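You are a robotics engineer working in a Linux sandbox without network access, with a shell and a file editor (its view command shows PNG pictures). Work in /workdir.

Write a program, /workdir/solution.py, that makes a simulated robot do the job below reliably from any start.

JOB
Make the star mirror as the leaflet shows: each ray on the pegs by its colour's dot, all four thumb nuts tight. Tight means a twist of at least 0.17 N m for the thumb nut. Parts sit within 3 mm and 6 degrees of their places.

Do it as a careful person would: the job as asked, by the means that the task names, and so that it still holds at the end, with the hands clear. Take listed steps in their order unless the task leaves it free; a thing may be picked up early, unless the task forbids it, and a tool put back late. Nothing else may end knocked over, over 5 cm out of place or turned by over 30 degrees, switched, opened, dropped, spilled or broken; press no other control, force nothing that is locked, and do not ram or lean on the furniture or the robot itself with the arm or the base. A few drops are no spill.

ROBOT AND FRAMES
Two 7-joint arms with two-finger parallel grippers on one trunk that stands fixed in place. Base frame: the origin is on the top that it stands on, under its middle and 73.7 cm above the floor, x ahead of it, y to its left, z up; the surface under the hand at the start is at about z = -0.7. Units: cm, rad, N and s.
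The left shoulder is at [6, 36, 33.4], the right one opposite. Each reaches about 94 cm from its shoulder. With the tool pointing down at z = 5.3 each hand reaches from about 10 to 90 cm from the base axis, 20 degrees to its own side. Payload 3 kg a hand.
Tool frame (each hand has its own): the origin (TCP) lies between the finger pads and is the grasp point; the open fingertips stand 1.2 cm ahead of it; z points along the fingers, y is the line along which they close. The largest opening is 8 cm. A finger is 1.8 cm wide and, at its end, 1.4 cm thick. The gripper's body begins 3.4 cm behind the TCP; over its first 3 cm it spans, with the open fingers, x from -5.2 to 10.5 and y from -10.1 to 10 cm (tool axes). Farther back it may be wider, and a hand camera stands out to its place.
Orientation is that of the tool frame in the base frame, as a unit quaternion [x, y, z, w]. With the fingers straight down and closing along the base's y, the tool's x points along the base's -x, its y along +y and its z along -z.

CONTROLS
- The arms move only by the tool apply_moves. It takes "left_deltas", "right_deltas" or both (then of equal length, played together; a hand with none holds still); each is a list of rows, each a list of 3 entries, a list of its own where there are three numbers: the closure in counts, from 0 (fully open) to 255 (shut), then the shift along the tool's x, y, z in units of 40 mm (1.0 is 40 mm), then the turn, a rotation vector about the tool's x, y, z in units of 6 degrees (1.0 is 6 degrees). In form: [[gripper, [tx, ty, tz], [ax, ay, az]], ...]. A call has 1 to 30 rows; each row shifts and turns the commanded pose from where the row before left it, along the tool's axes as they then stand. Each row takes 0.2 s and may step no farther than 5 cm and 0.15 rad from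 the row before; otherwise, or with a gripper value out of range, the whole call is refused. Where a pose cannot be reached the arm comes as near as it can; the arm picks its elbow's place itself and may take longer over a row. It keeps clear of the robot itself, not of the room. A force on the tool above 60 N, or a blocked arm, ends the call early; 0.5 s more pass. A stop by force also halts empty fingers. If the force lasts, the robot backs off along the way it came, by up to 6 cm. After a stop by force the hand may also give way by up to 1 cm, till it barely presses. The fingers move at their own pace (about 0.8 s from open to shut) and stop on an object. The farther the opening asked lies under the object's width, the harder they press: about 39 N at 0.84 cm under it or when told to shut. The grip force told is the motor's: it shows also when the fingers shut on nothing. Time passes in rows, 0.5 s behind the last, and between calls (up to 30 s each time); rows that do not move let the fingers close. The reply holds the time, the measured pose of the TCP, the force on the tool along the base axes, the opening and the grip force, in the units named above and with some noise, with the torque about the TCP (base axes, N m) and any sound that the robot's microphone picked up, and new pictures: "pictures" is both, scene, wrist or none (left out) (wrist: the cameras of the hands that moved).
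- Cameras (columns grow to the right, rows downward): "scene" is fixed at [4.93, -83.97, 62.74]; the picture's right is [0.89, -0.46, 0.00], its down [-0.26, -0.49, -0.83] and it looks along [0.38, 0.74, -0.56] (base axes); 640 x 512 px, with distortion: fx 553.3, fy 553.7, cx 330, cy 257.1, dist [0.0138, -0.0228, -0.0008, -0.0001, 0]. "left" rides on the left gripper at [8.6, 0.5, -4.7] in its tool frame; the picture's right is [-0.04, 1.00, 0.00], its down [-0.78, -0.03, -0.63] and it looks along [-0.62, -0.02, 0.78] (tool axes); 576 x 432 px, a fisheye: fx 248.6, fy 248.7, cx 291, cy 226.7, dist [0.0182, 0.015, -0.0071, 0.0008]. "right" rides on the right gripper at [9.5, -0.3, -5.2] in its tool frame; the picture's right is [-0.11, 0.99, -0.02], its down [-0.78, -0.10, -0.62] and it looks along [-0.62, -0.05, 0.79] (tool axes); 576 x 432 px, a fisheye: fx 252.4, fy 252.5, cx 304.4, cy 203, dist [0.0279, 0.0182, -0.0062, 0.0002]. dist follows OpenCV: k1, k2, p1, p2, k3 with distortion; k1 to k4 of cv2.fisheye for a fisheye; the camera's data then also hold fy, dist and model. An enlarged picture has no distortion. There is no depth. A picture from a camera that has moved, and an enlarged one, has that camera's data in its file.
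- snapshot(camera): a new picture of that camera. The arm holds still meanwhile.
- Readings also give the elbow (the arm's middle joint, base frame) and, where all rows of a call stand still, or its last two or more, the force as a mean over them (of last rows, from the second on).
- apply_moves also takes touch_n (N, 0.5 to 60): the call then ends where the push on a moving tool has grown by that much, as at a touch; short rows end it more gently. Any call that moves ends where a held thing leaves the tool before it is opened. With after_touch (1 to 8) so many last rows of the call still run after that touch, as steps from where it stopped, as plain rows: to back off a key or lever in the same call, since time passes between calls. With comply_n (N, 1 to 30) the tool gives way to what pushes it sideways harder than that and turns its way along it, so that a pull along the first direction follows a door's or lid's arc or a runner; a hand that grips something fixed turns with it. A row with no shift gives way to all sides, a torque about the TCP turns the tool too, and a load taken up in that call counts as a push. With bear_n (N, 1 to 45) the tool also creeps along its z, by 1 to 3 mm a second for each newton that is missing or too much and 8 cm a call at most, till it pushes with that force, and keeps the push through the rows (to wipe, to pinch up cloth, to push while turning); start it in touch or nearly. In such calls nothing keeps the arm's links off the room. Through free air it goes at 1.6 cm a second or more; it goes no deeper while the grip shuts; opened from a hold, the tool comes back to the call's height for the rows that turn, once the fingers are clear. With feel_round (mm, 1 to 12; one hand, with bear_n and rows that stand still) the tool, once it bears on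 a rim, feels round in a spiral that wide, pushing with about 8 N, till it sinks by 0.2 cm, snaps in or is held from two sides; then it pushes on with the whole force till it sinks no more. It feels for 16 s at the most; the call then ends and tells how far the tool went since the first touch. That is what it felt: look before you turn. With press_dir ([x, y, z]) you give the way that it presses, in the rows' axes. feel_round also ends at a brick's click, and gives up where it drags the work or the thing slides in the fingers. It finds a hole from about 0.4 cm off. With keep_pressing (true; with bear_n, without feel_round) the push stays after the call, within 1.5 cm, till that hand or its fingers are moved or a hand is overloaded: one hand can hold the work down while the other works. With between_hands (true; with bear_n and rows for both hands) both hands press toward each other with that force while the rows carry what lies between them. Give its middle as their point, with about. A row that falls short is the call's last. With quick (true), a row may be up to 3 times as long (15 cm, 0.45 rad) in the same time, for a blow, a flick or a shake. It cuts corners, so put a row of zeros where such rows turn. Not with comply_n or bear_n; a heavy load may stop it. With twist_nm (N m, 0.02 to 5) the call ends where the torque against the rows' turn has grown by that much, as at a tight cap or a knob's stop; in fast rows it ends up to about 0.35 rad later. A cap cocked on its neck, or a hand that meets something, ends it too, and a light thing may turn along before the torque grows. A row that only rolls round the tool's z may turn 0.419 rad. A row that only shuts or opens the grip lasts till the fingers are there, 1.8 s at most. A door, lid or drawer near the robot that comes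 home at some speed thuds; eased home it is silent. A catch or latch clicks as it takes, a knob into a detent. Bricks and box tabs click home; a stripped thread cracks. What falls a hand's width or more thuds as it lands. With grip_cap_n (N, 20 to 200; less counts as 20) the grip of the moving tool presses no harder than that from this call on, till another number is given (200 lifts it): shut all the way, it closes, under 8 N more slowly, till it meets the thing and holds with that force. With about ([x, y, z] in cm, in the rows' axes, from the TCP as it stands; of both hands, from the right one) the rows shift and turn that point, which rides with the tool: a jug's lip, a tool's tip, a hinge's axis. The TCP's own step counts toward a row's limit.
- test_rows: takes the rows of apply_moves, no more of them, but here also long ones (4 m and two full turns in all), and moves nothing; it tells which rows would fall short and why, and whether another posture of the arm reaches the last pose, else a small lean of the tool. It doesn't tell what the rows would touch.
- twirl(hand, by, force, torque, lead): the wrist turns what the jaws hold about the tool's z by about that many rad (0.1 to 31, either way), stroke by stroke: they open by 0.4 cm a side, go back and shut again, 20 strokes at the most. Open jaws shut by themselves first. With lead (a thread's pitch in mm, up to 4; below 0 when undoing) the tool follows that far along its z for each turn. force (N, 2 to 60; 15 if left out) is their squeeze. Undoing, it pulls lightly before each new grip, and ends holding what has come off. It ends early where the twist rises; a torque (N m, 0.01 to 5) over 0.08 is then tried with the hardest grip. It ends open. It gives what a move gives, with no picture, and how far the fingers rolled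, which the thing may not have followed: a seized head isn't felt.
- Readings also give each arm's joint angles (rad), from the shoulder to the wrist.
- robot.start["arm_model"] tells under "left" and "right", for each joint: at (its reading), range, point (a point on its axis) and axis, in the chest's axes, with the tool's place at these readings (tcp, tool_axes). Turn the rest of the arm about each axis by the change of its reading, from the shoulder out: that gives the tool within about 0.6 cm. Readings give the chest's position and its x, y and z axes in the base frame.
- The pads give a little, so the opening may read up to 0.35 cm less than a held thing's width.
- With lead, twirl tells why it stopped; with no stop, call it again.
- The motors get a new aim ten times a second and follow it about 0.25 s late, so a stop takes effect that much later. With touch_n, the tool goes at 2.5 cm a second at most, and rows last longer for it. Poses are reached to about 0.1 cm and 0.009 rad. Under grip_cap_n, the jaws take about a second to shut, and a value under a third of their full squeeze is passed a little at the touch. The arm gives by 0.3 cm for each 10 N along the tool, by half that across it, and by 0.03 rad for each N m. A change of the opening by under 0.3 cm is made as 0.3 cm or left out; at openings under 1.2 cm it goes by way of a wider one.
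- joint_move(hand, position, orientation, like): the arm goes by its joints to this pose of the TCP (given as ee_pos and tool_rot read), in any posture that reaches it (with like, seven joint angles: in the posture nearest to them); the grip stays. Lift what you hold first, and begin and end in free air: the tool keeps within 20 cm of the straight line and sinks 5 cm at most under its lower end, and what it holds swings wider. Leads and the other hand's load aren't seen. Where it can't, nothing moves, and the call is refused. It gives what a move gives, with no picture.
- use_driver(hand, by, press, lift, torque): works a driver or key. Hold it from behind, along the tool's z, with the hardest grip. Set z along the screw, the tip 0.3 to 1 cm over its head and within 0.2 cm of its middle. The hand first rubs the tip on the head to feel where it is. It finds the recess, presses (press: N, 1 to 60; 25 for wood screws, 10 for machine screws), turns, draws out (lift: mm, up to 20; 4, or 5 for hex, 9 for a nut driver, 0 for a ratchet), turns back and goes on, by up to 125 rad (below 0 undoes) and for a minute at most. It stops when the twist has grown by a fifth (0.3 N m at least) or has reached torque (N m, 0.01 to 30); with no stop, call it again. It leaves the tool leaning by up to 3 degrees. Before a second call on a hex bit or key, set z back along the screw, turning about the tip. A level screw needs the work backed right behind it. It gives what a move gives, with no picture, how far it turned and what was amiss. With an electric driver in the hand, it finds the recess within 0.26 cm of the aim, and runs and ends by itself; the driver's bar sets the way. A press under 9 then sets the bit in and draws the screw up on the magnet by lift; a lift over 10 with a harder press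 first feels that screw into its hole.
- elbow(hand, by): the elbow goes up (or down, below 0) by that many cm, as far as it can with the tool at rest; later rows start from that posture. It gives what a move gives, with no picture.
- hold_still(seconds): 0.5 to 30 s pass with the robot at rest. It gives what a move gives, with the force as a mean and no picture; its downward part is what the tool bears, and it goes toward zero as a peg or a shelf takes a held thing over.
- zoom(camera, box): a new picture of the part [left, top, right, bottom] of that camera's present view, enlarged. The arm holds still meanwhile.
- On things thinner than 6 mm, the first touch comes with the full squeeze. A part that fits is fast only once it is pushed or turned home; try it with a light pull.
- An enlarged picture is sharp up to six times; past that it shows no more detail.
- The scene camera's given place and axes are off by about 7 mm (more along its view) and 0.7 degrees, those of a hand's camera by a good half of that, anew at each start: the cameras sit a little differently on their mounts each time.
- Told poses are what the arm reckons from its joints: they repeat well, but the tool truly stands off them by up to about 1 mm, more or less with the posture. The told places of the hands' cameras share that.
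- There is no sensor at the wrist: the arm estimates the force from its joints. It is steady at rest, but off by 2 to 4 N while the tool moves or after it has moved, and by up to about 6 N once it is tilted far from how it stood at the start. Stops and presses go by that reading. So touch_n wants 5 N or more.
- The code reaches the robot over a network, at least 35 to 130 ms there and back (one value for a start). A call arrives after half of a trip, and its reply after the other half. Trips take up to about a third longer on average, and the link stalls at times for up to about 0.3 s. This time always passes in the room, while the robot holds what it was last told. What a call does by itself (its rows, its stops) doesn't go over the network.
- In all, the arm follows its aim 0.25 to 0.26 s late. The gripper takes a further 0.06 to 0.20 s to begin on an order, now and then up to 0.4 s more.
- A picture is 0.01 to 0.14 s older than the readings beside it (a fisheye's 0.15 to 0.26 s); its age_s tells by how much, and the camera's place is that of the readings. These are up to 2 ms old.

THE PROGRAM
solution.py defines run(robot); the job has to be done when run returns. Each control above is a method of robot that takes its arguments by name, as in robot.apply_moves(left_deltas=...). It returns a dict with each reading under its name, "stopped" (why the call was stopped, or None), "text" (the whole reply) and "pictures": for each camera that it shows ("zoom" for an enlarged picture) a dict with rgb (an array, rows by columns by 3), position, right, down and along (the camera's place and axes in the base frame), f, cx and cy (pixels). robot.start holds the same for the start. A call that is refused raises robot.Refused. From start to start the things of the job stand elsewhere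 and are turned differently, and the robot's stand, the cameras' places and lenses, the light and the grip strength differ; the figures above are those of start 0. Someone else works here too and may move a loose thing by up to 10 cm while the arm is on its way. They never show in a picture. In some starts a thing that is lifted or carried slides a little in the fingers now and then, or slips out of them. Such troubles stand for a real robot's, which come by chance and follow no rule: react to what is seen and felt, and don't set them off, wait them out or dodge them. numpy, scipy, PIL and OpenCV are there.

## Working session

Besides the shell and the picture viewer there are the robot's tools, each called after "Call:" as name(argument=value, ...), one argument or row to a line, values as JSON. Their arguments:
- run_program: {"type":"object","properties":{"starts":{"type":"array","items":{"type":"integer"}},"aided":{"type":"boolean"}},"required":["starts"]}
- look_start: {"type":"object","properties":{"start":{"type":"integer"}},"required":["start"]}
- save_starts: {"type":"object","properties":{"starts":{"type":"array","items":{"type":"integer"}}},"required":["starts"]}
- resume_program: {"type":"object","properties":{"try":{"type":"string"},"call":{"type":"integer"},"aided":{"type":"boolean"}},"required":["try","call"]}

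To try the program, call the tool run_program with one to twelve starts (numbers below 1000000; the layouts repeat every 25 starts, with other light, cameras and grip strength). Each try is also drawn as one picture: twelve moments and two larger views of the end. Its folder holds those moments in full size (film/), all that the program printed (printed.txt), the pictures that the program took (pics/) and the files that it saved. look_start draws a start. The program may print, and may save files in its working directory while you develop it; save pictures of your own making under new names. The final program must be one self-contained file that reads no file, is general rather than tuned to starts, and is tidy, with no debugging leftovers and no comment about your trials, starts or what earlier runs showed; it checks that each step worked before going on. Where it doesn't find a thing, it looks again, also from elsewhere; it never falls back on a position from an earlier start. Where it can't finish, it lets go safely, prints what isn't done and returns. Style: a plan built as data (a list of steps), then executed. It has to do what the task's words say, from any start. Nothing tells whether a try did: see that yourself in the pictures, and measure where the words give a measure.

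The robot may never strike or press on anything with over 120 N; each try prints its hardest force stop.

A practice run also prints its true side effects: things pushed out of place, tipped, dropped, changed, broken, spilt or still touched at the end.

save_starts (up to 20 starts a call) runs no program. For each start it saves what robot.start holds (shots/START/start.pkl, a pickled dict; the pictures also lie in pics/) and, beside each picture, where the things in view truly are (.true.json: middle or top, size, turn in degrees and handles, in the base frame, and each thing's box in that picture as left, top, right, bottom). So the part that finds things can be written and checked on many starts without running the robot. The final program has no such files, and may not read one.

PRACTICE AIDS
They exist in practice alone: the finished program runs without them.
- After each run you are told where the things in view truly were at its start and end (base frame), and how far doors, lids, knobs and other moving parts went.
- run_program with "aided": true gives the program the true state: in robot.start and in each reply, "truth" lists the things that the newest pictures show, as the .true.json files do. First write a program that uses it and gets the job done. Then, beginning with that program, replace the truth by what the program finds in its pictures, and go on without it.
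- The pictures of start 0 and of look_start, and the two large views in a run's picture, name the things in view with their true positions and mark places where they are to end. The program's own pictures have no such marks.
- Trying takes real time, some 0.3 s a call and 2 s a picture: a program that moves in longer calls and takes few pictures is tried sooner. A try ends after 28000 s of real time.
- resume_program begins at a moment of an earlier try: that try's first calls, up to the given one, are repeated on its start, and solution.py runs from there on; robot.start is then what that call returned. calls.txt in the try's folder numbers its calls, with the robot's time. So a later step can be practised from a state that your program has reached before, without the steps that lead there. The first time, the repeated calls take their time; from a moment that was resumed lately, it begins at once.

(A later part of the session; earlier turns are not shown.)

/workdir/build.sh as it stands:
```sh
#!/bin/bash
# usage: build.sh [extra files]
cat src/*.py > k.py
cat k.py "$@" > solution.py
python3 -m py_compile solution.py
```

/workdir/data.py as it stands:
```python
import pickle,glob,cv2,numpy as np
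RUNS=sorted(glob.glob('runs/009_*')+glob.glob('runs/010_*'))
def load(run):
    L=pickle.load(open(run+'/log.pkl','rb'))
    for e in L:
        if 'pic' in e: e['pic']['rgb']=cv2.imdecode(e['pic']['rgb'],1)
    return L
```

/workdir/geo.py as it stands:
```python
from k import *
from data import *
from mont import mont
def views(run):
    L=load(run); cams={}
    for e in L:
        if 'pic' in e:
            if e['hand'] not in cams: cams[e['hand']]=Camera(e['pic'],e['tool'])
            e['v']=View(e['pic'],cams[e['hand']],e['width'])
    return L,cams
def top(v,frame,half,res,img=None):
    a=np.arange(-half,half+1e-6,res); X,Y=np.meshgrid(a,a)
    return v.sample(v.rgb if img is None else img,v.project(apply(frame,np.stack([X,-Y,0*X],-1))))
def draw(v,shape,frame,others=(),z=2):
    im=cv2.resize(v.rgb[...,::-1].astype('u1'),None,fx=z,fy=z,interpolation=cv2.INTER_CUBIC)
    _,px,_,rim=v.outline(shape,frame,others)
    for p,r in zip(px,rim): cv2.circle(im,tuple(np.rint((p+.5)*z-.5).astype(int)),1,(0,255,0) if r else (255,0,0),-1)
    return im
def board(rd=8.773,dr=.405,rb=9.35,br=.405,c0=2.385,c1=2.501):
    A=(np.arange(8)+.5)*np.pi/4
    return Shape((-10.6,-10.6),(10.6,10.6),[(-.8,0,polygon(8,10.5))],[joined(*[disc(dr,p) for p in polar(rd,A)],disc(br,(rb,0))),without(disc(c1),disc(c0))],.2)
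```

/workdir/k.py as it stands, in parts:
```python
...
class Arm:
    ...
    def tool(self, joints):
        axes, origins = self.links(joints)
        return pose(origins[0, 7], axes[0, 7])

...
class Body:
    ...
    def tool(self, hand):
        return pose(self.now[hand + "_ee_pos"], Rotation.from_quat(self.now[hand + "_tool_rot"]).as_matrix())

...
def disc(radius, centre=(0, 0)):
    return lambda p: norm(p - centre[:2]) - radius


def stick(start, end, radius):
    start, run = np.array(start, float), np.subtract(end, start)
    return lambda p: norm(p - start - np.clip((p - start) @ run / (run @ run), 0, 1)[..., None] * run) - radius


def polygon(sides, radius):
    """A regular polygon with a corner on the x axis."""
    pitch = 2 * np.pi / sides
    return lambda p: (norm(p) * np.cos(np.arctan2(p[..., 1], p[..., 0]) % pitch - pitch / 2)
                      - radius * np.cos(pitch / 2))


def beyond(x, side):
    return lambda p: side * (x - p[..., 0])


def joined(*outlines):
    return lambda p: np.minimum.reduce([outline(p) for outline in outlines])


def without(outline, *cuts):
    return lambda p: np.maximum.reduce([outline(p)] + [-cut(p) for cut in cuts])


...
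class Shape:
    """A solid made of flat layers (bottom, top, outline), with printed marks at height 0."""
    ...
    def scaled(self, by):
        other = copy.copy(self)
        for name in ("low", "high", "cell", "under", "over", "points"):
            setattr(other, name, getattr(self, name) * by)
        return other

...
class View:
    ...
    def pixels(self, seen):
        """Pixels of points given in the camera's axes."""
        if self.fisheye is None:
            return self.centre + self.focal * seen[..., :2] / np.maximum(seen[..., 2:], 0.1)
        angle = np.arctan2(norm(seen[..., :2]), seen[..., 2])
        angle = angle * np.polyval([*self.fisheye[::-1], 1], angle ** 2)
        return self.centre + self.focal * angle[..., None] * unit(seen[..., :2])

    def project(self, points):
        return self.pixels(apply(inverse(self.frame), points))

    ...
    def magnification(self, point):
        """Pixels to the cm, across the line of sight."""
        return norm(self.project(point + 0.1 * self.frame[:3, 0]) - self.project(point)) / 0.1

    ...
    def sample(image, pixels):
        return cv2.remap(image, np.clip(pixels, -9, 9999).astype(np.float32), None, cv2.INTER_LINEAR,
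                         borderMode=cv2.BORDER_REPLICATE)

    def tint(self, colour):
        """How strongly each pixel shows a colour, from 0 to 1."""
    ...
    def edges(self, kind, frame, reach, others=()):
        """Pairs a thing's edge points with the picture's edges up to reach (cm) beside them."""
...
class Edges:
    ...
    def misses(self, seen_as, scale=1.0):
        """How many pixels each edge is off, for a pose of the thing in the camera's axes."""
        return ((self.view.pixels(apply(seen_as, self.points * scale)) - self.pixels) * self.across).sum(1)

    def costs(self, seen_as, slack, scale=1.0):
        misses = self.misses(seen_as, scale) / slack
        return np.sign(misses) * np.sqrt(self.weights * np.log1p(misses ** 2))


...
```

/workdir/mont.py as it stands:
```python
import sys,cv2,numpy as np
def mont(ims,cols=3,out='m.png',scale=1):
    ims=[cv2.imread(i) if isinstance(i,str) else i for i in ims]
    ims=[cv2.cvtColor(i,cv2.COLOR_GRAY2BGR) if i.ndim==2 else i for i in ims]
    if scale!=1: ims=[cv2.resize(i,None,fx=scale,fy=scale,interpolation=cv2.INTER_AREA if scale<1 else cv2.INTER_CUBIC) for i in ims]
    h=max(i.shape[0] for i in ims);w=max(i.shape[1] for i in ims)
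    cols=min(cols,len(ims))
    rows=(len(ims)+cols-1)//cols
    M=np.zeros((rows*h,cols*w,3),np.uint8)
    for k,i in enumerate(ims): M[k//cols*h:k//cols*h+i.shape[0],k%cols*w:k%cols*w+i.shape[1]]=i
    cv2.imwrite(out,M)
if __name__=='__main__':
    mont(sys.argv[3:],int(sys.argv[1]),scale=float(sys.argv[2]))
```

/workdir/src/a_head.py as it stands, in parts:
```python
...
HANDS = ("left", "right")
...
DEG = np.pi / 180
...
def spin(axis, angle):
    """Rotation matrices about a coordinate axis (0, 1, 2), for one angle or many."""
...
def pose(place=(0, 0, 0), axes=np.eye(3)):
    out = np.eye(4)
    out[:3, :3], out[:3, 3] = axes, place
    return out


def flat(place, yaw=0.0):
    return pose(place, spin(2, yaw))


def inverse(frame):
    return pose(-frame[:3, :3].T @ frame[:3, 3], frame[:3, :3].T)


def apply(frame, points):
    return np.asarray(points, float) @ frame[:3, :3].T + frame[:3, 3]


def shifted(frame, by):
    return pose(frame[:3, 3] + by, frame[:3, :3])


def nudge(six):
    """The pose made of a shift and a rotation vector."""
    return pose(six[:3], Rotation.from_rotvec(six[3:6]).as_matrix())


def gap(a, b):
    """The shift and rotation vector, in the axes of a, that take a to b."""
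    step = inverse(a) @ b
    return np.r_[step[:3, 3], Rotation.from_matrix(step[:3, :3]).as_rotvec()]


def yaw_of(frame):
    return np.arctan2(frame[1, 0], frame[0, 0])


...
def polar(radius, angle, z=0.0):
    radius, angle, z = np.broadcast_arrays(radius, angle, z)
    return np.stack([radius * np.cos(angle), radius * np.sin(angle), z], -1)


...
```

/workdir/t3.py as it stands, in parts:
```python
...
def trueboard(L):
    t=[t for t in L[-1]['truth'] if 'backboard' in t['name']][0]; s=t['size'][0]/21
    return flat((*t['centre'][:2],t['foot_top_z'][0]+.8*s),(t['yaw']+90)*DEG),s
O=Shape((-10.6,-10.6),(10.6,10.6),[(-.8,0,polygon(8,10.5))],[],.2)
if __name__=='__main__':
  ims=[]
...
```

View /workdir/m.png

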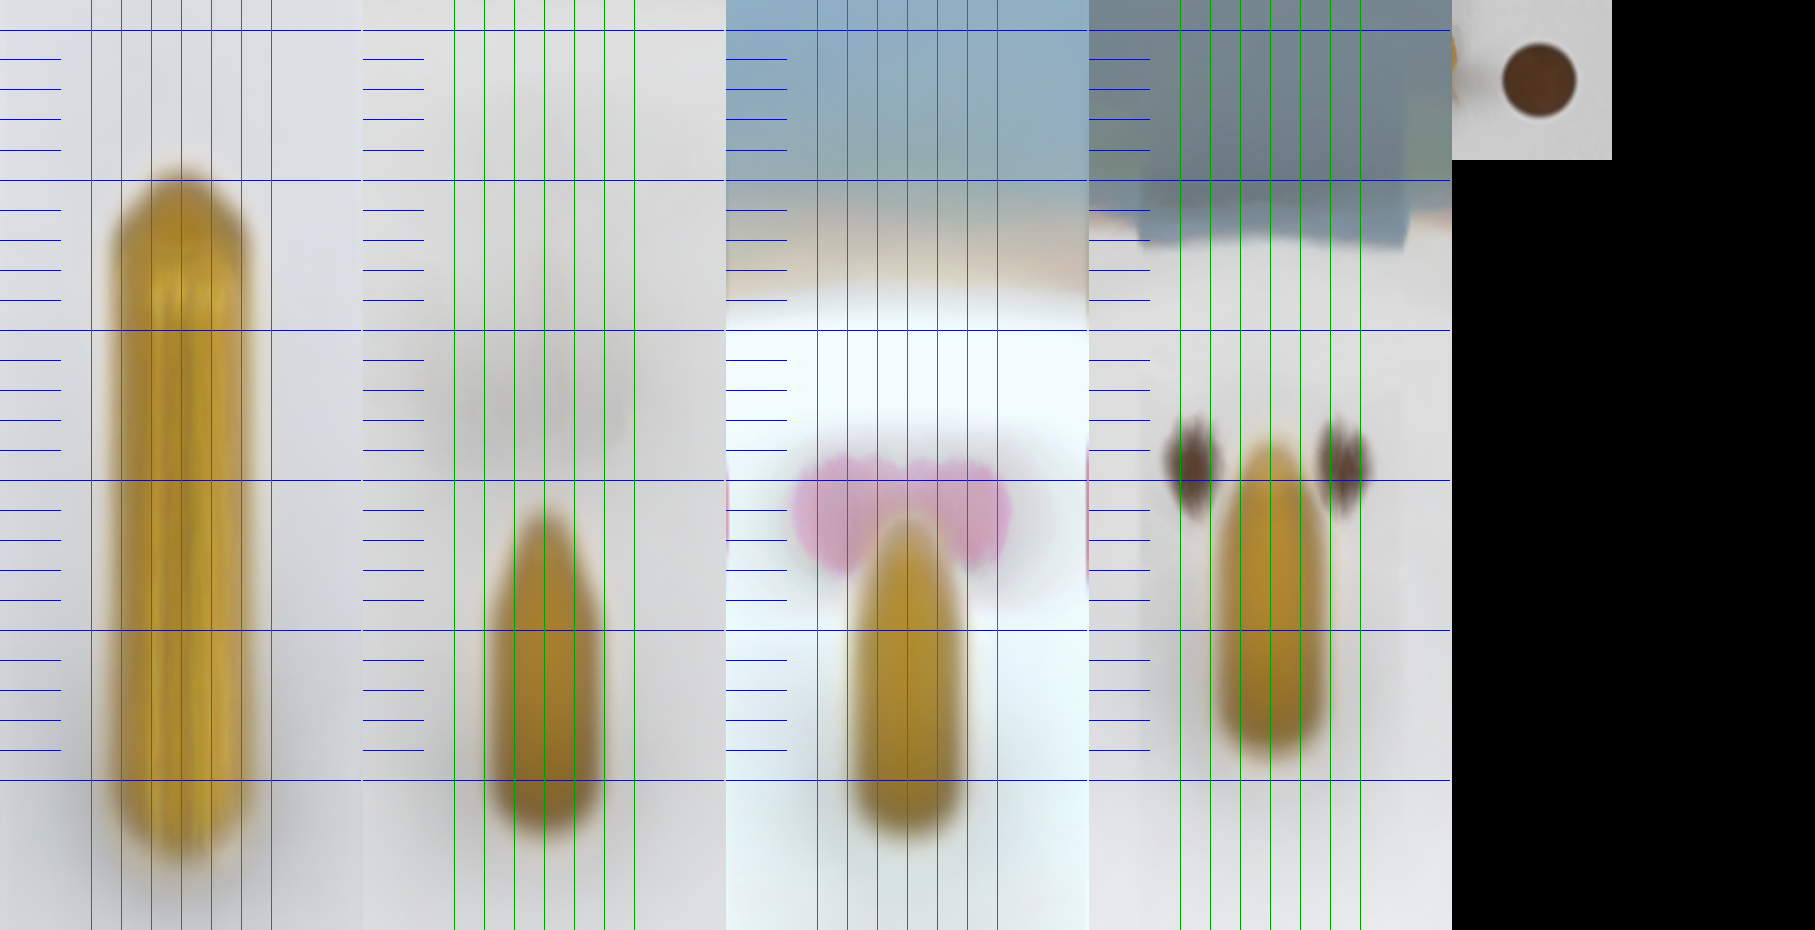

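```bash
cd /workdir && cat > src/e_kit.py <<'E'
# ---------------------------------------------------------------- the kit
# Nominal sizes; the kit's true scale is measured on the backboard.

STUD_CIRCLE, STUD_HEIGHT, PEG_HEIGHT = 4.4, 2.1, 0.9
RAY_PEGS, STRAP_PEG, RAY_DOT, STRAP_DOT = (6.6, 8.2), 9.0, 9.5, 10.2
RAY_ANGLES = (np.arange(8) + 0.5) * np.pi / 4
STUD_ANGLES = np.arange(4) * np.pi / 2


@dataclass
class Kind:
    name: str
    colour: str
    shape: Shape
    creases: bool = False


def board_shape():
    """The backboard's face is at height 0 and its x axis points at the brown dot."""
    dots = joined(disc(0.395, (STRAP_DOT, 0)), *[disc(0.44, p) for p in polar(RAY_DOT, RAY_ANGLES)])
    return Shape((-11.5, -11.5), (11.5, 11.5), [(-0.9, 0, polygon(8, 11.368))],
                 [dots, without(disc(2.708), disc(2.585))], spacing=0.22)


E
./build.sh; cat > t5.py <<'E'
from geo import *
import time
np.set_printoptions(suppress=True,precision=3,linewidth=160)
BS=board_shape()
def trueboard(L):
    t=[t for t in L[-1]['truth'] if 'backboard' in t['name']][0]; s=t['size'][0]/22.736
    return flat((*t['centre'][:2],t['foot_top_z'][0]+.9*s),(t['yaw']+90)*DEG),s
def fit1(kind,frame,v,reaches,sig=(9,9,9,1,1,1)):
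    f0=frame
    for reach in reaches:
        E=v.edges(kind,frame,reach); Ci=inverse(v.frame); sl=max(.6,.3*reach*v.magnification(frame[:3,3]))
        r=least_squares(lambda s:np.r_[E.costs(Ci@frame@nudge(s),sl),gap(f0,frame@nudge(s))/sig],np.zeros(6),method='lm',max_nfev=60)
        frame=frame@nudge(r.x)
    return frame,E
def calib(vs,F,s0):
    K=Kind('b','white',BS.scaled(s0),True); cam=vs[0].camera
    seen=[inverse(v.frame)@fit1(K,F,v,(1,.6,.3,.15,.08))[0] for v in vs]
    def res(x,raw=False):
        m=cam.told_mount@nudge(x[:6]); b=F@nudge(x[6:12])
        g=np.array([gap(b,v.tool@m@pose(S[:3,3]*(1+x[12]),S[:3,:3])) for v,S in zip(vs,seen)])
        if raw: return g
        return np.r_[(g/[.02,.02,.02,.002,.002,.002]).ravel(),x/[.5,.5,.5,.01,.01,.01,9,9,9,.002,.002,1,.1]]
    r=least_squares(res,np.zeros(13),method='lm'); x=r.x
    sd=np.sqrt(np.diag(np.linalg.inv(r.jac.T@r.jac)))
    return cam.told_mount@nudge(x[:6]),F@nudge(x[6:12]),s0*(1+x[12]),res(x,True),x,sd
if __name__=='__main__':
  for run in RUNS:
    L,cams=views(run); F,s=trueboard(L); print(run,F[:3,3],s)
    for h in HANDS:
        vs=[e['v'] for e in L if e['tag']=='cal' and e['hand']==h]
        m,b,s1,g,x,sd=calib(vs,F,.95)
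        print(' ',h,len(vs),b[:3,3],round(yaw_of(b)/DEG,2),round(s1,4),x[:3],x[3:6]/DEG,'res',g.std(0)*[10,10,10,57,57,57])
  print(sd)
E
python3 t5.py
```

```text
runs/009_start10 [32.8   24.2    1.055] 0.9500351864883885
  left 5 [32.845 24.196  1.371] 5.44 0.951 [-0.206  0.461  0.386] [-0.054 -0.351 -0.21 ] res [0.047 0.063 0.122 0.019 0.019 0.005]
  right 5 [32.839 24.167  0.942] 5.49 0.9524 [0.428 0.287 0.279] [ 0.172  0.027 -0.12 ] res [0.137 0.073 0.039 0.022 0.027 0.006]
runs/009_start5 [34.7    3.3    0.847] 0.9412385643912736
  left 5 [34.709  3.317  0.286] 2.59 0.9412 [-0.079 -0.694 -0.533] [0.124 0.118 0.082] res [0.102 0.069 0.191 0.019 0.015 0.009]
  right 5 [34.799  3.314  1.132] 1.88 0.9421 [0.078 0.549 0.474] [-0.506  0.081 -0.011] res [0.101 0.092 0.126 0.018 0.014 0.01 ]
runs/010_start25 [36.8   -3.8    1.031] 0.9236453201970443
  left 5 [36.773 -3.849  1.015] 4.05 0.9242 [-0.037 -0.269 -0.176] [ 0.105 -0.1   -0.073] res [0.14  0.043 0.106 0.018 0.022 0.012]
  right 5 [36.737 -3.851  1.192] 4.45 0.924 [ 0.346 -0.286 -0.169] [-0.282 -0.014 -0.123] res [0.041 0.039 0.052 0.011 0.017 0.009]
runs/010_start26 [37.7   10.8    1.283] 0.9808233638282899
  left 5 [37.659 10.789  1.66 ] -2.07 0.9818 [ 0.173 -0.019  0.023] [0.159 0.216 0.121] res [0.061 0.047 0.149 0.012 0.016 0.007]
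  right 5 [37.693 10.814  0.957] -2.34 0.9815 [-0.086 -0.236 -0.212] [-0.303  0.273  0.233] res [0.094 0.041 0.129 0.019 0.022 0.005]
runs/010_start28 [36.9   18.5    1.479] 0.9764250527797326
  left 5 [36.88  18.507  1.696] -2.39 0.9767 [-0.109  0.505  0.417] [-0.164  0.054  0.063] res [0.094 0.111 0.067 0.02  0.03  0.006]
  right 4 [36.859 18.6    1.797] -1.69 0.924 [ 0.15  -0.024 -0.048] [-0.05   0.35   0.224] res [0.042 0.115 0.077 0.012 0.013 0.005]
runs/010_start36 [38.4   14.     0.971] 0.9676284306826178
  left 5 [38.395 14.018  0.912] -13.65 0.9664 [-0.27   0.164  0.118] [0.288 0.057 0.085] res [0.048 0.084 0.168 0.02  0.012 0.008]
  right 4 [38.411 13.939  0.593] -13.26 0.9458 [ 0.501 -0.014  0.033] [-0.103 -0.055 -0.142] res [0.081 0.1   0.05  0.006 0.007 0.007]
runs/010_start4 [38.5    3.5    1.567] 0.9632301196340605
  left 5 [38.436  3.542  1.857] -7.1 0.9635 [0.46  0.27  0.189] [-0.255  0.143 -0.03 ] res [0.074 0.062 0.171 0.006 0.012 0.013]
  right 5 [38.453  3.551  1.542] -6.84 0.9645 [0.127 0.188 0.105] [-0.149  0.098  0.034] res [0.091 0.133 0.123 0.03  0.027 0.008]
runs/010_start7 [33.1   18.3    0.943] 0.9368402533427164
  left 5 [33.156 18.264  0.662] 9.74 0.9348 [-0.182 -0.318 -0.2  ] [-0.064 -0.042 -0.003] res [0.123 0.072 0.053 0.03  0.022 0.005]
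  right 5 [33.078 18.3    0.988] 9.71 0.9347 [0.128 0.255 0.185] [ 0.075  0.021 -0.032] res [0.058 0.045 0.021 0.011 0.011 0.009]
runs/010_start8 [32.8   22.9    1.079] 0.9764250527797326
  left 5 [32.849 22.829  1.539] 3.27 0.9786 [0.366 0.11  0.057] [-0.124  0.179  0.057] res [0.173 0.114 0.127 0.04  0.025 0.009]
  right 4 [32.836 22.854  1.312] 3.17 0.9122 [ 0.111 -0.104 -0.082] [ 0.311 -0.312 -0.209] res [0.025 0.078 0.066 0.01  0.01  0.011]
runs/010_start9 [36.6   -0.1    1.535] 0.9280436312456017
  left 5 [36.612 -0.072  1.036] -5.89 0.9282 [ 0.128 -0.594 -0.403] [-0.108 -0.075 -0.064] res [0.098 0.048 0.154 0.024 0.027 0.008]
  right 5 [36.678 -0.134  0.779] -5.88 0.9264 [ 0.185 -0.184 -0.159] [-0.043  0.059  0.021] res [0.076 0.045 0.068 0.021 0.022 0.015]
[0.09  0.304 0.393 0.001 0.006 0.008 0.011 0.011 0.497 0.001 0.001 0.01  0.002]
```

```bash
cd /workdir && cat > prep.py <<'E'
from t5 import *
import pickle,os
def prepared(run):
    L,cams=views(run); F,s=trueboard(L); p=run+'/cal.pkl'
    if not os.path.exists(p):
        out={}
        for h in HANDS:
            vs=[e['v'] for e in L if e['tag'] in ('cal',) and e['hand']==h]
            m,b,s1,g,x,sd=calib(vs,F,s if h=='left' else out['left'][2]) if len(vs)==5 else calib(vs+[e['v'] for e in L if e['tag']=='lookboard' and e['hand']==h],F,s)
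            dz=F[2,3]-b[2,3]; m=shifted(m,(0,0,-dz)); b=shifted(b,(0,0,dz)); cams[h].mount=m
            w=np.median(np.concatenate([top(v,b,7,.2).reshape(-1,3) for v in vs]),0)
            out[h]=(m,b,s1,w/w.max())
        pickle.dump(out,open(p,'wb'))
    out=pickle.load(open(p,'rb'))
    for h in HANDS: cams[h].mount=out[h][0]; cams[h].white=out[h][3].astype('f4')
    return L,cams,{h:out[h][1] for h in HANDS},out['left'][2]
def truepose(t,s):
    n=t['name'].split()[-1]; y=(t['yaw']+(90 if n=='strap' else 0))*DEG
    f=flat((*t['centre'][:2],t['foot_top_z'][0]),y)
    return f@pose((-1.4*s,0,0)) if n=='ray' else f
def grid(im,half,res):
    im=np.ascontiguousarray(np.clip(im,0,255).astype('u1')[...,::-1]); o=im.copy()
    for a in np.arange(-int(half),int(half)+.1,1):
        p=int(round((a+half)/res)); cv2.line(o,(p,0),(p,9999),(255,255,255) if a==0 else (0,255,0)); cv2.line(o,(0,p),(9999,p),(255,255,255) if a==0 else (0,255,0))
    return cv2.addWeighted(im,.6,o,.4,0)
if __name__=='__main__':
  ims=[]
  for run in RUNS:
    L,cams,B,s=prepared(run)
    if run[-2:] in ('t7','t4'):
        for tag,k in (('ray',1),('ray',5),('strap',1)):
            e=[e for e in L if e['tag']==tag][k]; f=truepose(e['true'],s)@pose((0,0,.4*s))
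            ims.append(grid(top(e['v'],f,7.5*s,.0166667*s),7.5,.0166667)[230:670])
  mont(ims,2)
E
python3 prep.py
```

```text
(no output)
```

View /workdir/m.png

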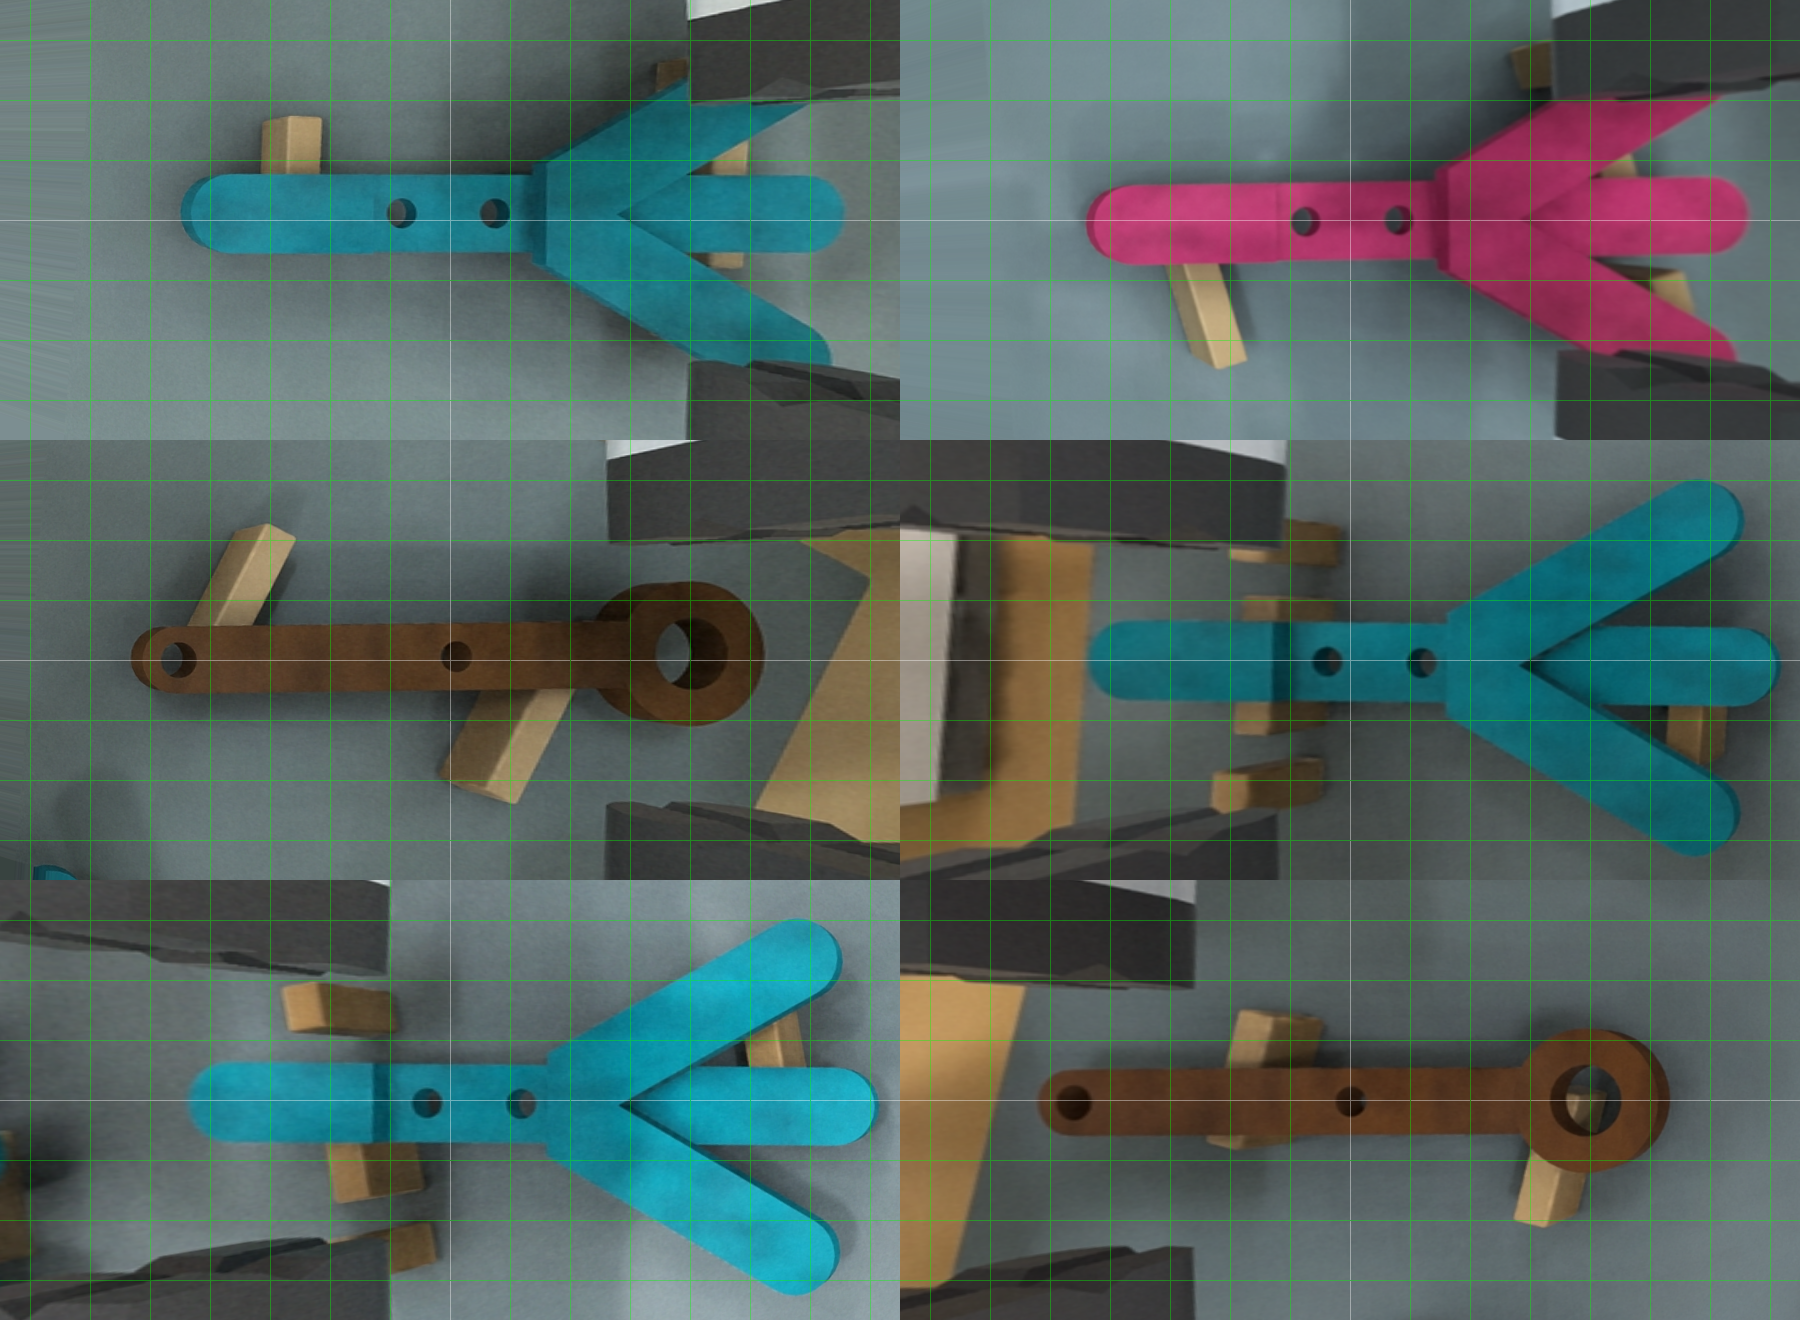

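```bash
cd /workdir && cat > t6.py <<'E'
from prep import *
ims=[]
for run in RUNS:
    L,cams,B,s=prepared(run)
    for tag,k in (('nut',1),('mirror',1)):
        es=[e for e in L if e['tag']==tag]
        if es and len(ims)<12: ims.append(es[k]['v'].rgb[...,::-1].astype('u1'))
mont(ims,4,scale=.7)
E
python3 t6.py
```

```text
(no output)
```

View /workdir/m.png

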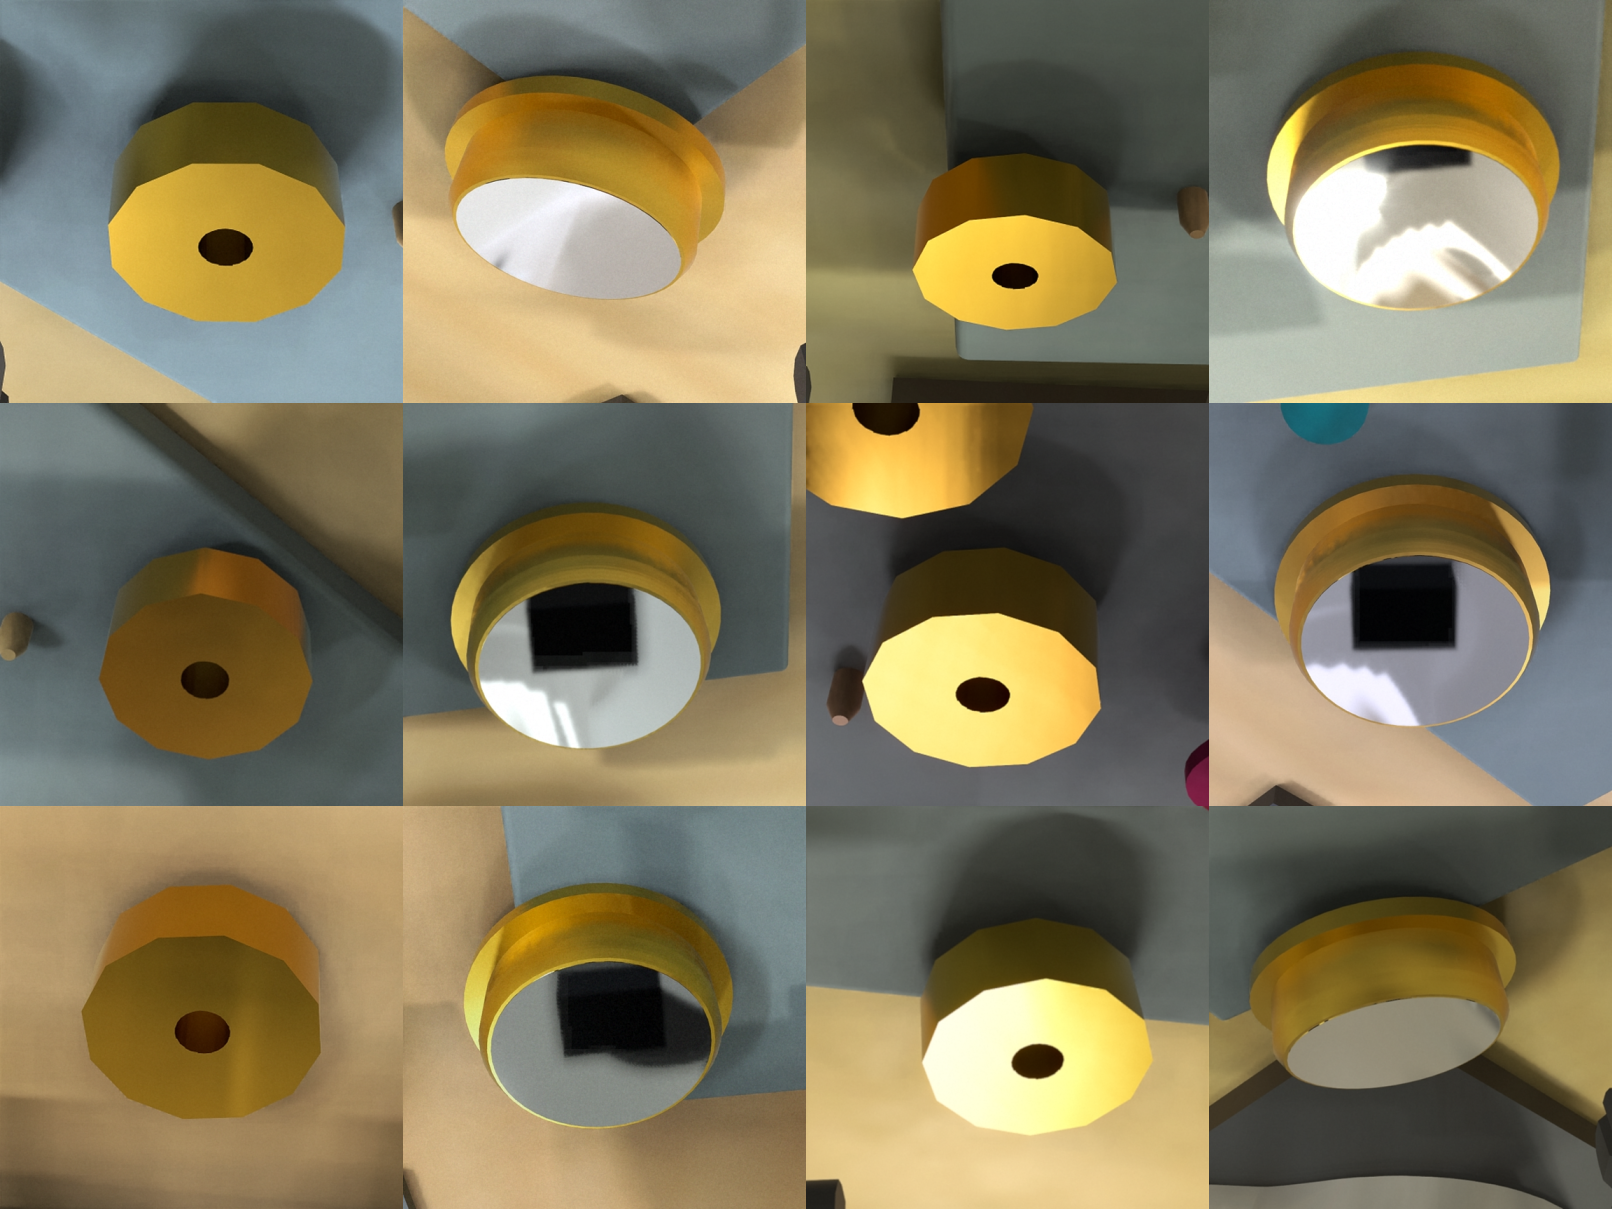

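```bash
cd /workdir && cat > t7.py <<'E'
from prep import *
import sys
def ray(p):
    a,b,w,sp,fx,o,ex,ey,aw,hr,t1,t2=p
    st=stick((a,0),(b,0),w)
    return (-4.5,-3.4),(7.1,3.4),[(0,t1,without(st,disc(hr,(-.8,0)),disc(hr,(.8,0)))),(t1,t2,joined(without(st,beyond(sp,1)),without(joined(stick((o,0),(ex,ey),aw),stick((o,0),(ex,-ey),aw)),beyond(fx,-1))))]
def strap(p):
    a,w,e,er,eh,h1,h2,t,hx=p
    return (-5.4,-1.4),(5.3,1.4),[(0,t,without(joined(stick((a,0),(e,0),w),disc(er,(e,0))),disc(eh,(e,0)),disc(h1),disc(h2,(hx,0))))]
def ring(p):
    R,r,h,c,t=p
    return (-6,-6),(6,6),[(0,t,without(disc(R),disc(r),*[disc(h,q) for q in polar(c,STUD_ANGLES)]))]
def nut(p):
    R,r,t=p
    return (-1.35,-1.35),(1.35,1.35),[(0,t,without(polygon(12,R),disc(r)))]
def mirror(p):
    R,t,g,H=p
    return (-2.8,-2.8),(2.8,2.8),[(0,t,disc(R)),(t,H,disc(g)),(t,H-.3,disc(2.28))]
P0=dict(ray=[-3.65,6.25,.65,-1.3,1.6,1.35,5.8,2.42,.7,.25,.22,.44],strap=[-4.6,.55,3.9,1.2,.6,.25,.3,.44,-4.6],ring=[5.8,2.35,.3,4.4,.6],nut=[1.25,.28,1.3],mirror=[2.7,.4,2.1,1.6])
name=sys.argv[1]; fn=globals()[name]; p=np.array(P0[name])
def fitn(K,f,vs,reaches):
    f0=f
    for reach in reaches:
        Es=[v.edges(K,f,reach) for v in vs]; sl=[max(.6,.3*reach*v.magnification(f[:3,3])) for v in vs]
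        r=least_squares(lambda s:np.concatenate([E.costs(inverse(E.view.frame)@f@nudge(s),k) for E,k in zip(Es,sl)]+[gap(f0,f@nudge(s))/[1,1,.05,.003,.003,.3]]),np.zeros(6),method='lm',max_nfev=60)
        f=f@nudge(r.x)
    sc=np.concatenate([E.weights*(abs(E.misses(inverse(E.view.frame)@f))<2) for E in Es]).mean()
    return sc,f,Es
objs=[]
for run in RUNS:
    L,cams,B,s=prepared(run); es=[e for e in L if e['tag']==name]
    for a,b in list(zip(es[::2],es[1::2]))[::2]:
        if a['true']['tilt']>2: continue
        f=truepose(a['true'],s); v=a['v']
        col={'strap':'brown'}.get(name,'yellow')
        if name=='ray': col=max(('pink','teal'),key=lambda c:v.sample(v.tint(c),v.project(apply(f,[[[2.2,0,.4]]])))[0,0])
        objs.append([f,[a['v'],b['v']],col,s])
for it in range(3):
    lo,hi,lay=fn(p); S=Shape(lo,hi,lay,traced=2); obs=[]
    for o in objs:
        f,vs,col,s=o; K=Kind(name,col,S.scaled(s),True)
        ys=[0] if it else {'nut':np.arange(3)*10,'ring':np.arange(0,90,6),'strap':[0,180]}.get(name,[0])
        sc,f,Es=max((fitn(K,f@flat((0,0,0),y*DEG),vs,(.3,.2,.12) if it==0 else (.1,.06)) for y in ys),key=lambda r:r[0]); o[0]=f
        if it==2: print(round(sc,2),end=' ')
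        for E in Es:
            ok=E.weights>.3; v=E.view; Q=E.points[ok]/s
            d=np.c_[(E.pixels[ok]-v.centre)/v.focal,np.ones(ok.sum())]; Cc=inverse(f)@v.frame
            cand=[(i,j) for i in range(min(2,len(lay))) for j in (0,1)]
            k=np.argmin([abs(lay[i][2](Q[:,:2]))+abs(Q[:,2]-lay[i][j]) for i,j in cand],0)
            obs.append((objs.index(o) if False else len(obs)//2,Cc[:3,3]/s,d@Cc[:3,:3].T,np.array(cand)[k]))
    def res(x):
        lay=fn(x[:len(p)])[2]; out=[]; Z=np.array([l[:2] for l in lay])
        for n,eye,d,k in obs:
            q=x[len(p)+4*n:][:4]; R=spin(2,q[3]); e=R@eye+q[:3]; dd=d@R.T
            P=(e+dd*((Z[k[:,0],k[:,1]]-e[2])/dd[:,2])[:,None])[:,:2]
            out.append(np.choose(k[:,0],[l[2](P) for l in lay]))
        return np.concatenate(out+[x[len(p):]*.01])
    r=least_squares(res,np.r_[p,np.zeros(4*len(objs))],loss='cauchy',f_scale=.015,max_nfev=12); p=r.x[:len(p)]
    print(p,np.median(abs(r.fun)))
mont([draw(o[1][1],S.scaled(o[3]),o[0],z=1) for o in objs[:4]],4,out=name+'.png',scale=.7)
E
(for n in ray strap; do python3 t7.py $n; done > o1.txt 2>&1 &  for n in ring nut mirror; do python3 t7.py $n; done; wait); cat o1.txt; python3 mont.py 1 .8 ray.png strap.png ring.png nut.png mirror.png
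```

```text
[5.799 2.392 0.297 4.403 0.603] 0.00741470736407579
[5.801 2.392 0.297 4.404 0.603] 0.006952080908013247
0.88 0.87 0.88 0.88 0.88 0.88 0.86 0.88 0.88 0.86 [5.801 2.392 0.297 4.404 0.603] 0.006955140615678701
[1.253 0.281 0.917] 0.004691493632047905
[1.269 0.283 0.926] 0.0075950298475065126
0.46 0.18 0.13 0.14 0.61 0.43 0.37 0.13 0.67 0.06 0.27 0.44 0.05 0.43 0.11 0.08 0.38 0.43 0.1 0.08 [1.258 0.282 0.911] 0.0029361699529957264
[2.69  0.377 2.102 1.593] 0.009657375677846414
[2.688 0.378 2.102 1.59 ] 0.007940289962053981
0.7 0.61 0.76 0.66 0.76 0.7 0.59 [2.689 0.379 2.103 1.589] 0.007893974146485627
[-3.79   6.197  0.664 -1.403  1.5    1.348  5.645  2.466  0.666  0.214  0.179  0.366] 0.008021559818371826
[-3.834  6.16   0.666 -1.444  1.46   1.309  5.601  2.468  0.665  0.241  0.18   0.372] 0.006833616198954395
0.84 0.85 0.82 0.57 0.81 0.79 0.86 0.83 0.86 0.83 0.82 0.83 0.61 0.82 0.83 0.86 0.77 0.82 0.79 0.8 [-3.837  6.15   0.667 -1.45   1.452  1.303  5.591  2.468  0.665  0.247  0.186  0.378] 0.006707234212713076
[-4.645  0.555  3.903  1.203  0.593  0.25   0.291  0.376 -4.602] 0.006433004085560912
[-4.646  0.554  3.901  1.203  0.593  0.25   0.292  0.376 -4.602] 0.006423618258670716
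0.88 0.84 0.85 0.82 0.87 0.85 0.84 0.82 0.84 0.82 [-4.646  0.554  3.901  1.203  0.593  0.25   0.292  0.376 -4.603] 0.006473190175052879
```

View /workdir/m.png

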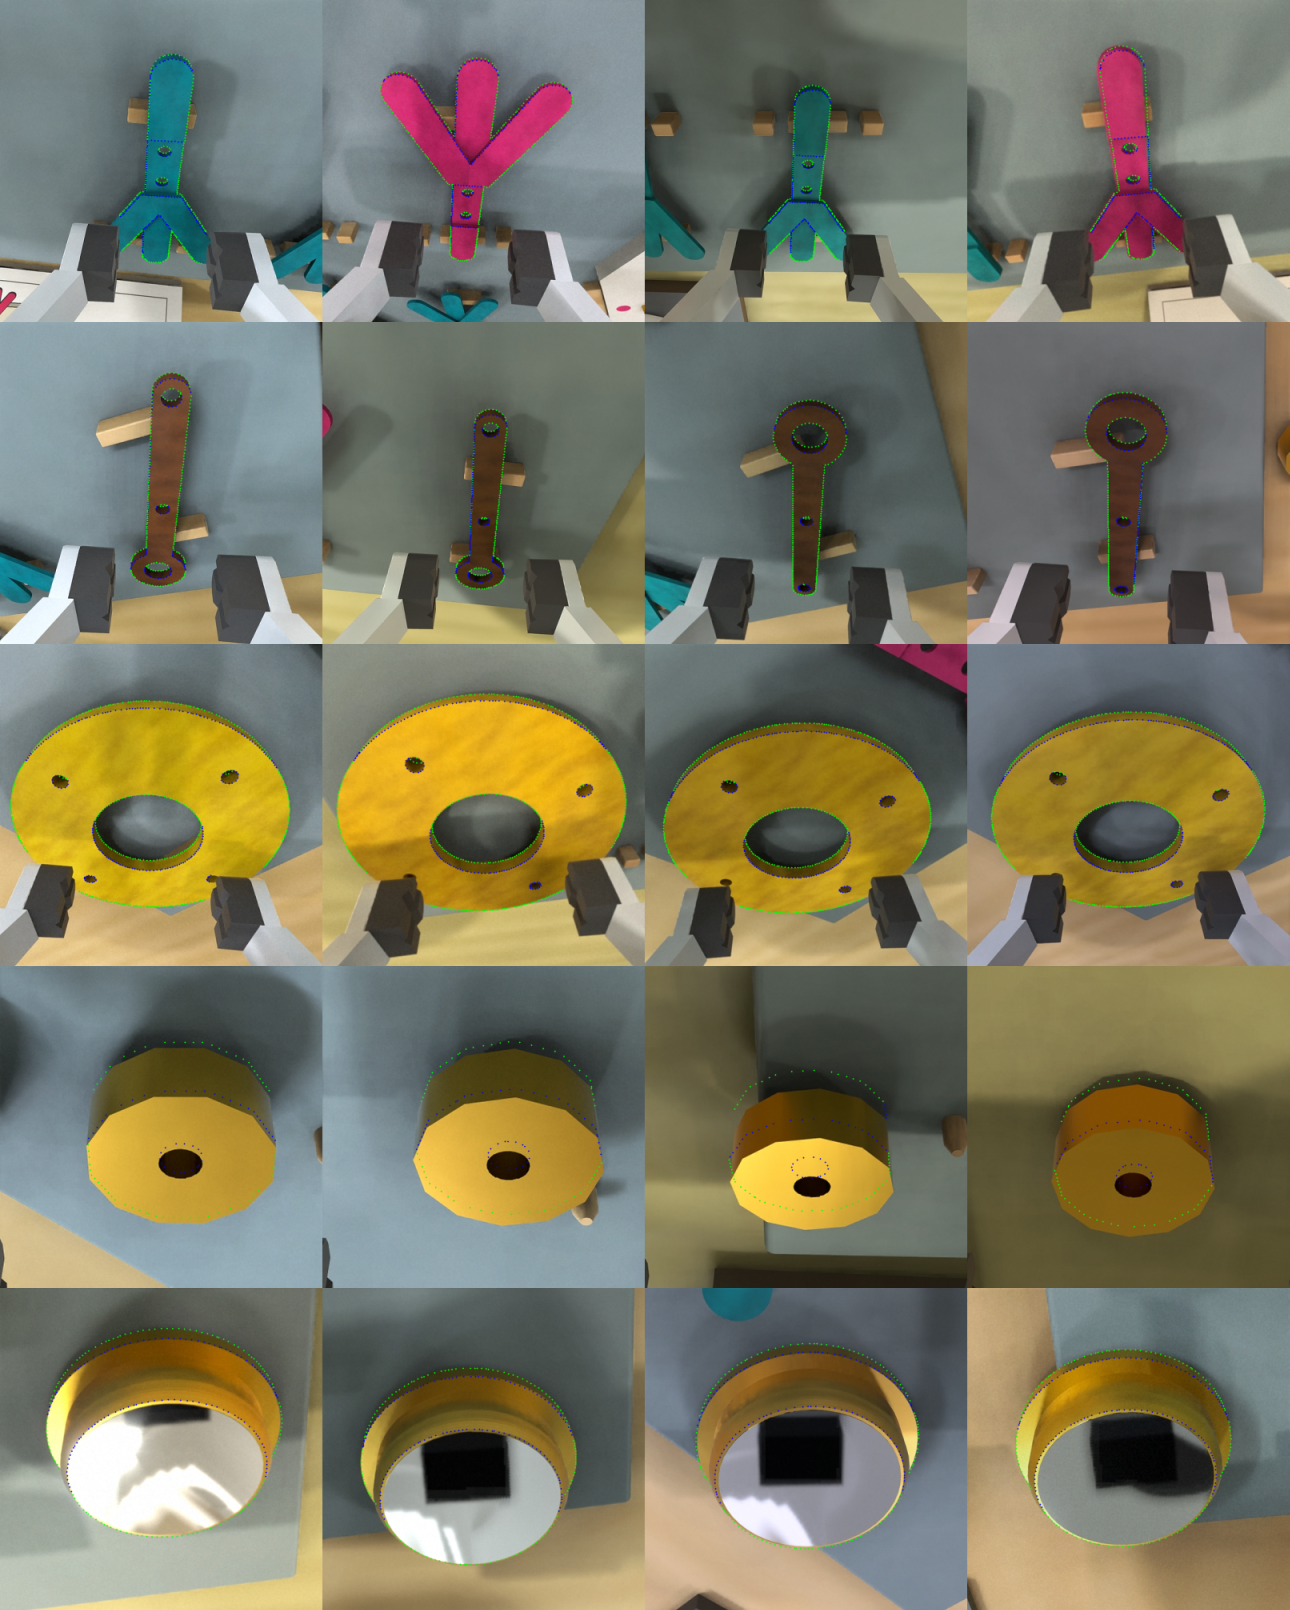

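```bash
cd /workdir && sed -i 's/\[(0,t,without(polygon(12,R),disc(r)))\]/[(t,1.3,without(polygon(12,R),disc(r)))]/; s/nut=\[1.25,.28,1.3\]/nut=[1.25,.28,.35]/' t7.py && python3 t7.py nut; cat > t6.py <<'E'
from prep import *
ims=[]
for run in RUNS:
    L,cams,B,s=prepared(run)
    es=[e for e in L if e['tag']=='nut' and e['true']['tilt']>2]
    print([(t['tilt'],t['foot_top_z']) for t in L[-1]['truth'] if 'nut' in t['name']], B['left'][2,3].round(2))
    ims+=[e['v'].rgb[...,::-1].astype('u1') for e in es]
mont(ims,4,scale=.7,out='a.png'); mont(['a.png','nut.png'],1)
E
python3 t6.py
```

```text
[1.253 0.281 0.393] 0.0048570233783834516
[1.253 0.281 0.393] 0.0045667764433174884
0.86 0.82 0.83 0.75 0.69 0.79 0.76 0.74 0.76 0.49 0.7 0.81 0.86 0.85 0.74 0.79 0.47 0.69 0.85 0.78 [1.253 0.281 0.393] 0.004476015334116956
[(0, [0.2, 1.4]), (0, [0.2, 1.4]), (0, [0.2, 1.4]), (18, [-0.9, 1.1]), (0, [-0.6, 0.6])] 1.06
[(0, [0.0, 1.3]), (0, [0.0, 1.3]), (0, [0.0, 1.3]), (0, [-0.8, 0.4])] 0.85
[(0, [0.2, 1.4]), (0, [0.2, 1.4]), (0, [-0.7, 0.5]), (0, [-0.7, 0.5])] 1.03
[(0, [0.4, 1.7]), (0, [-0.5, 0.8]), (0, [0.4, 1.7]), (0, [-0.5, 0.8])] 1.28
[(0, [-0.3, 1.0]), (0, [0.6, 1.9]), (0, [0.6, 1.9]), (0, [-0.3, 1.0])] 1.48
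[(0, [0.1, 1.4]), (0, [-0.8, 0.5]), (0, [0.1, 1.4]), (0, [0.1, 1.4])] 0.97
[(0, [0.7, 1.9]), (0, [0.7, 1.9]), (0, [0.7, 1.9]), (0, [-0.2, 1.1])] 1.57
[(0, [0.1, 1.3]), (0, [-0.8, 0.5]), (0, [0.1, 1.3]), (0, [0.1, 1.3])] 0.94
[(0, [0.2, 1.5]), (0, [0.2, 1.5]), (0, [0.2, 1.5]), (0, [0.2, 1.5])] 1.08
[(0, [0.7, 1.9]), (0, [-0.1, 1.1]), (0, [0.7, 1.9]), (0, [0.7, 1.9])] 1.54
```

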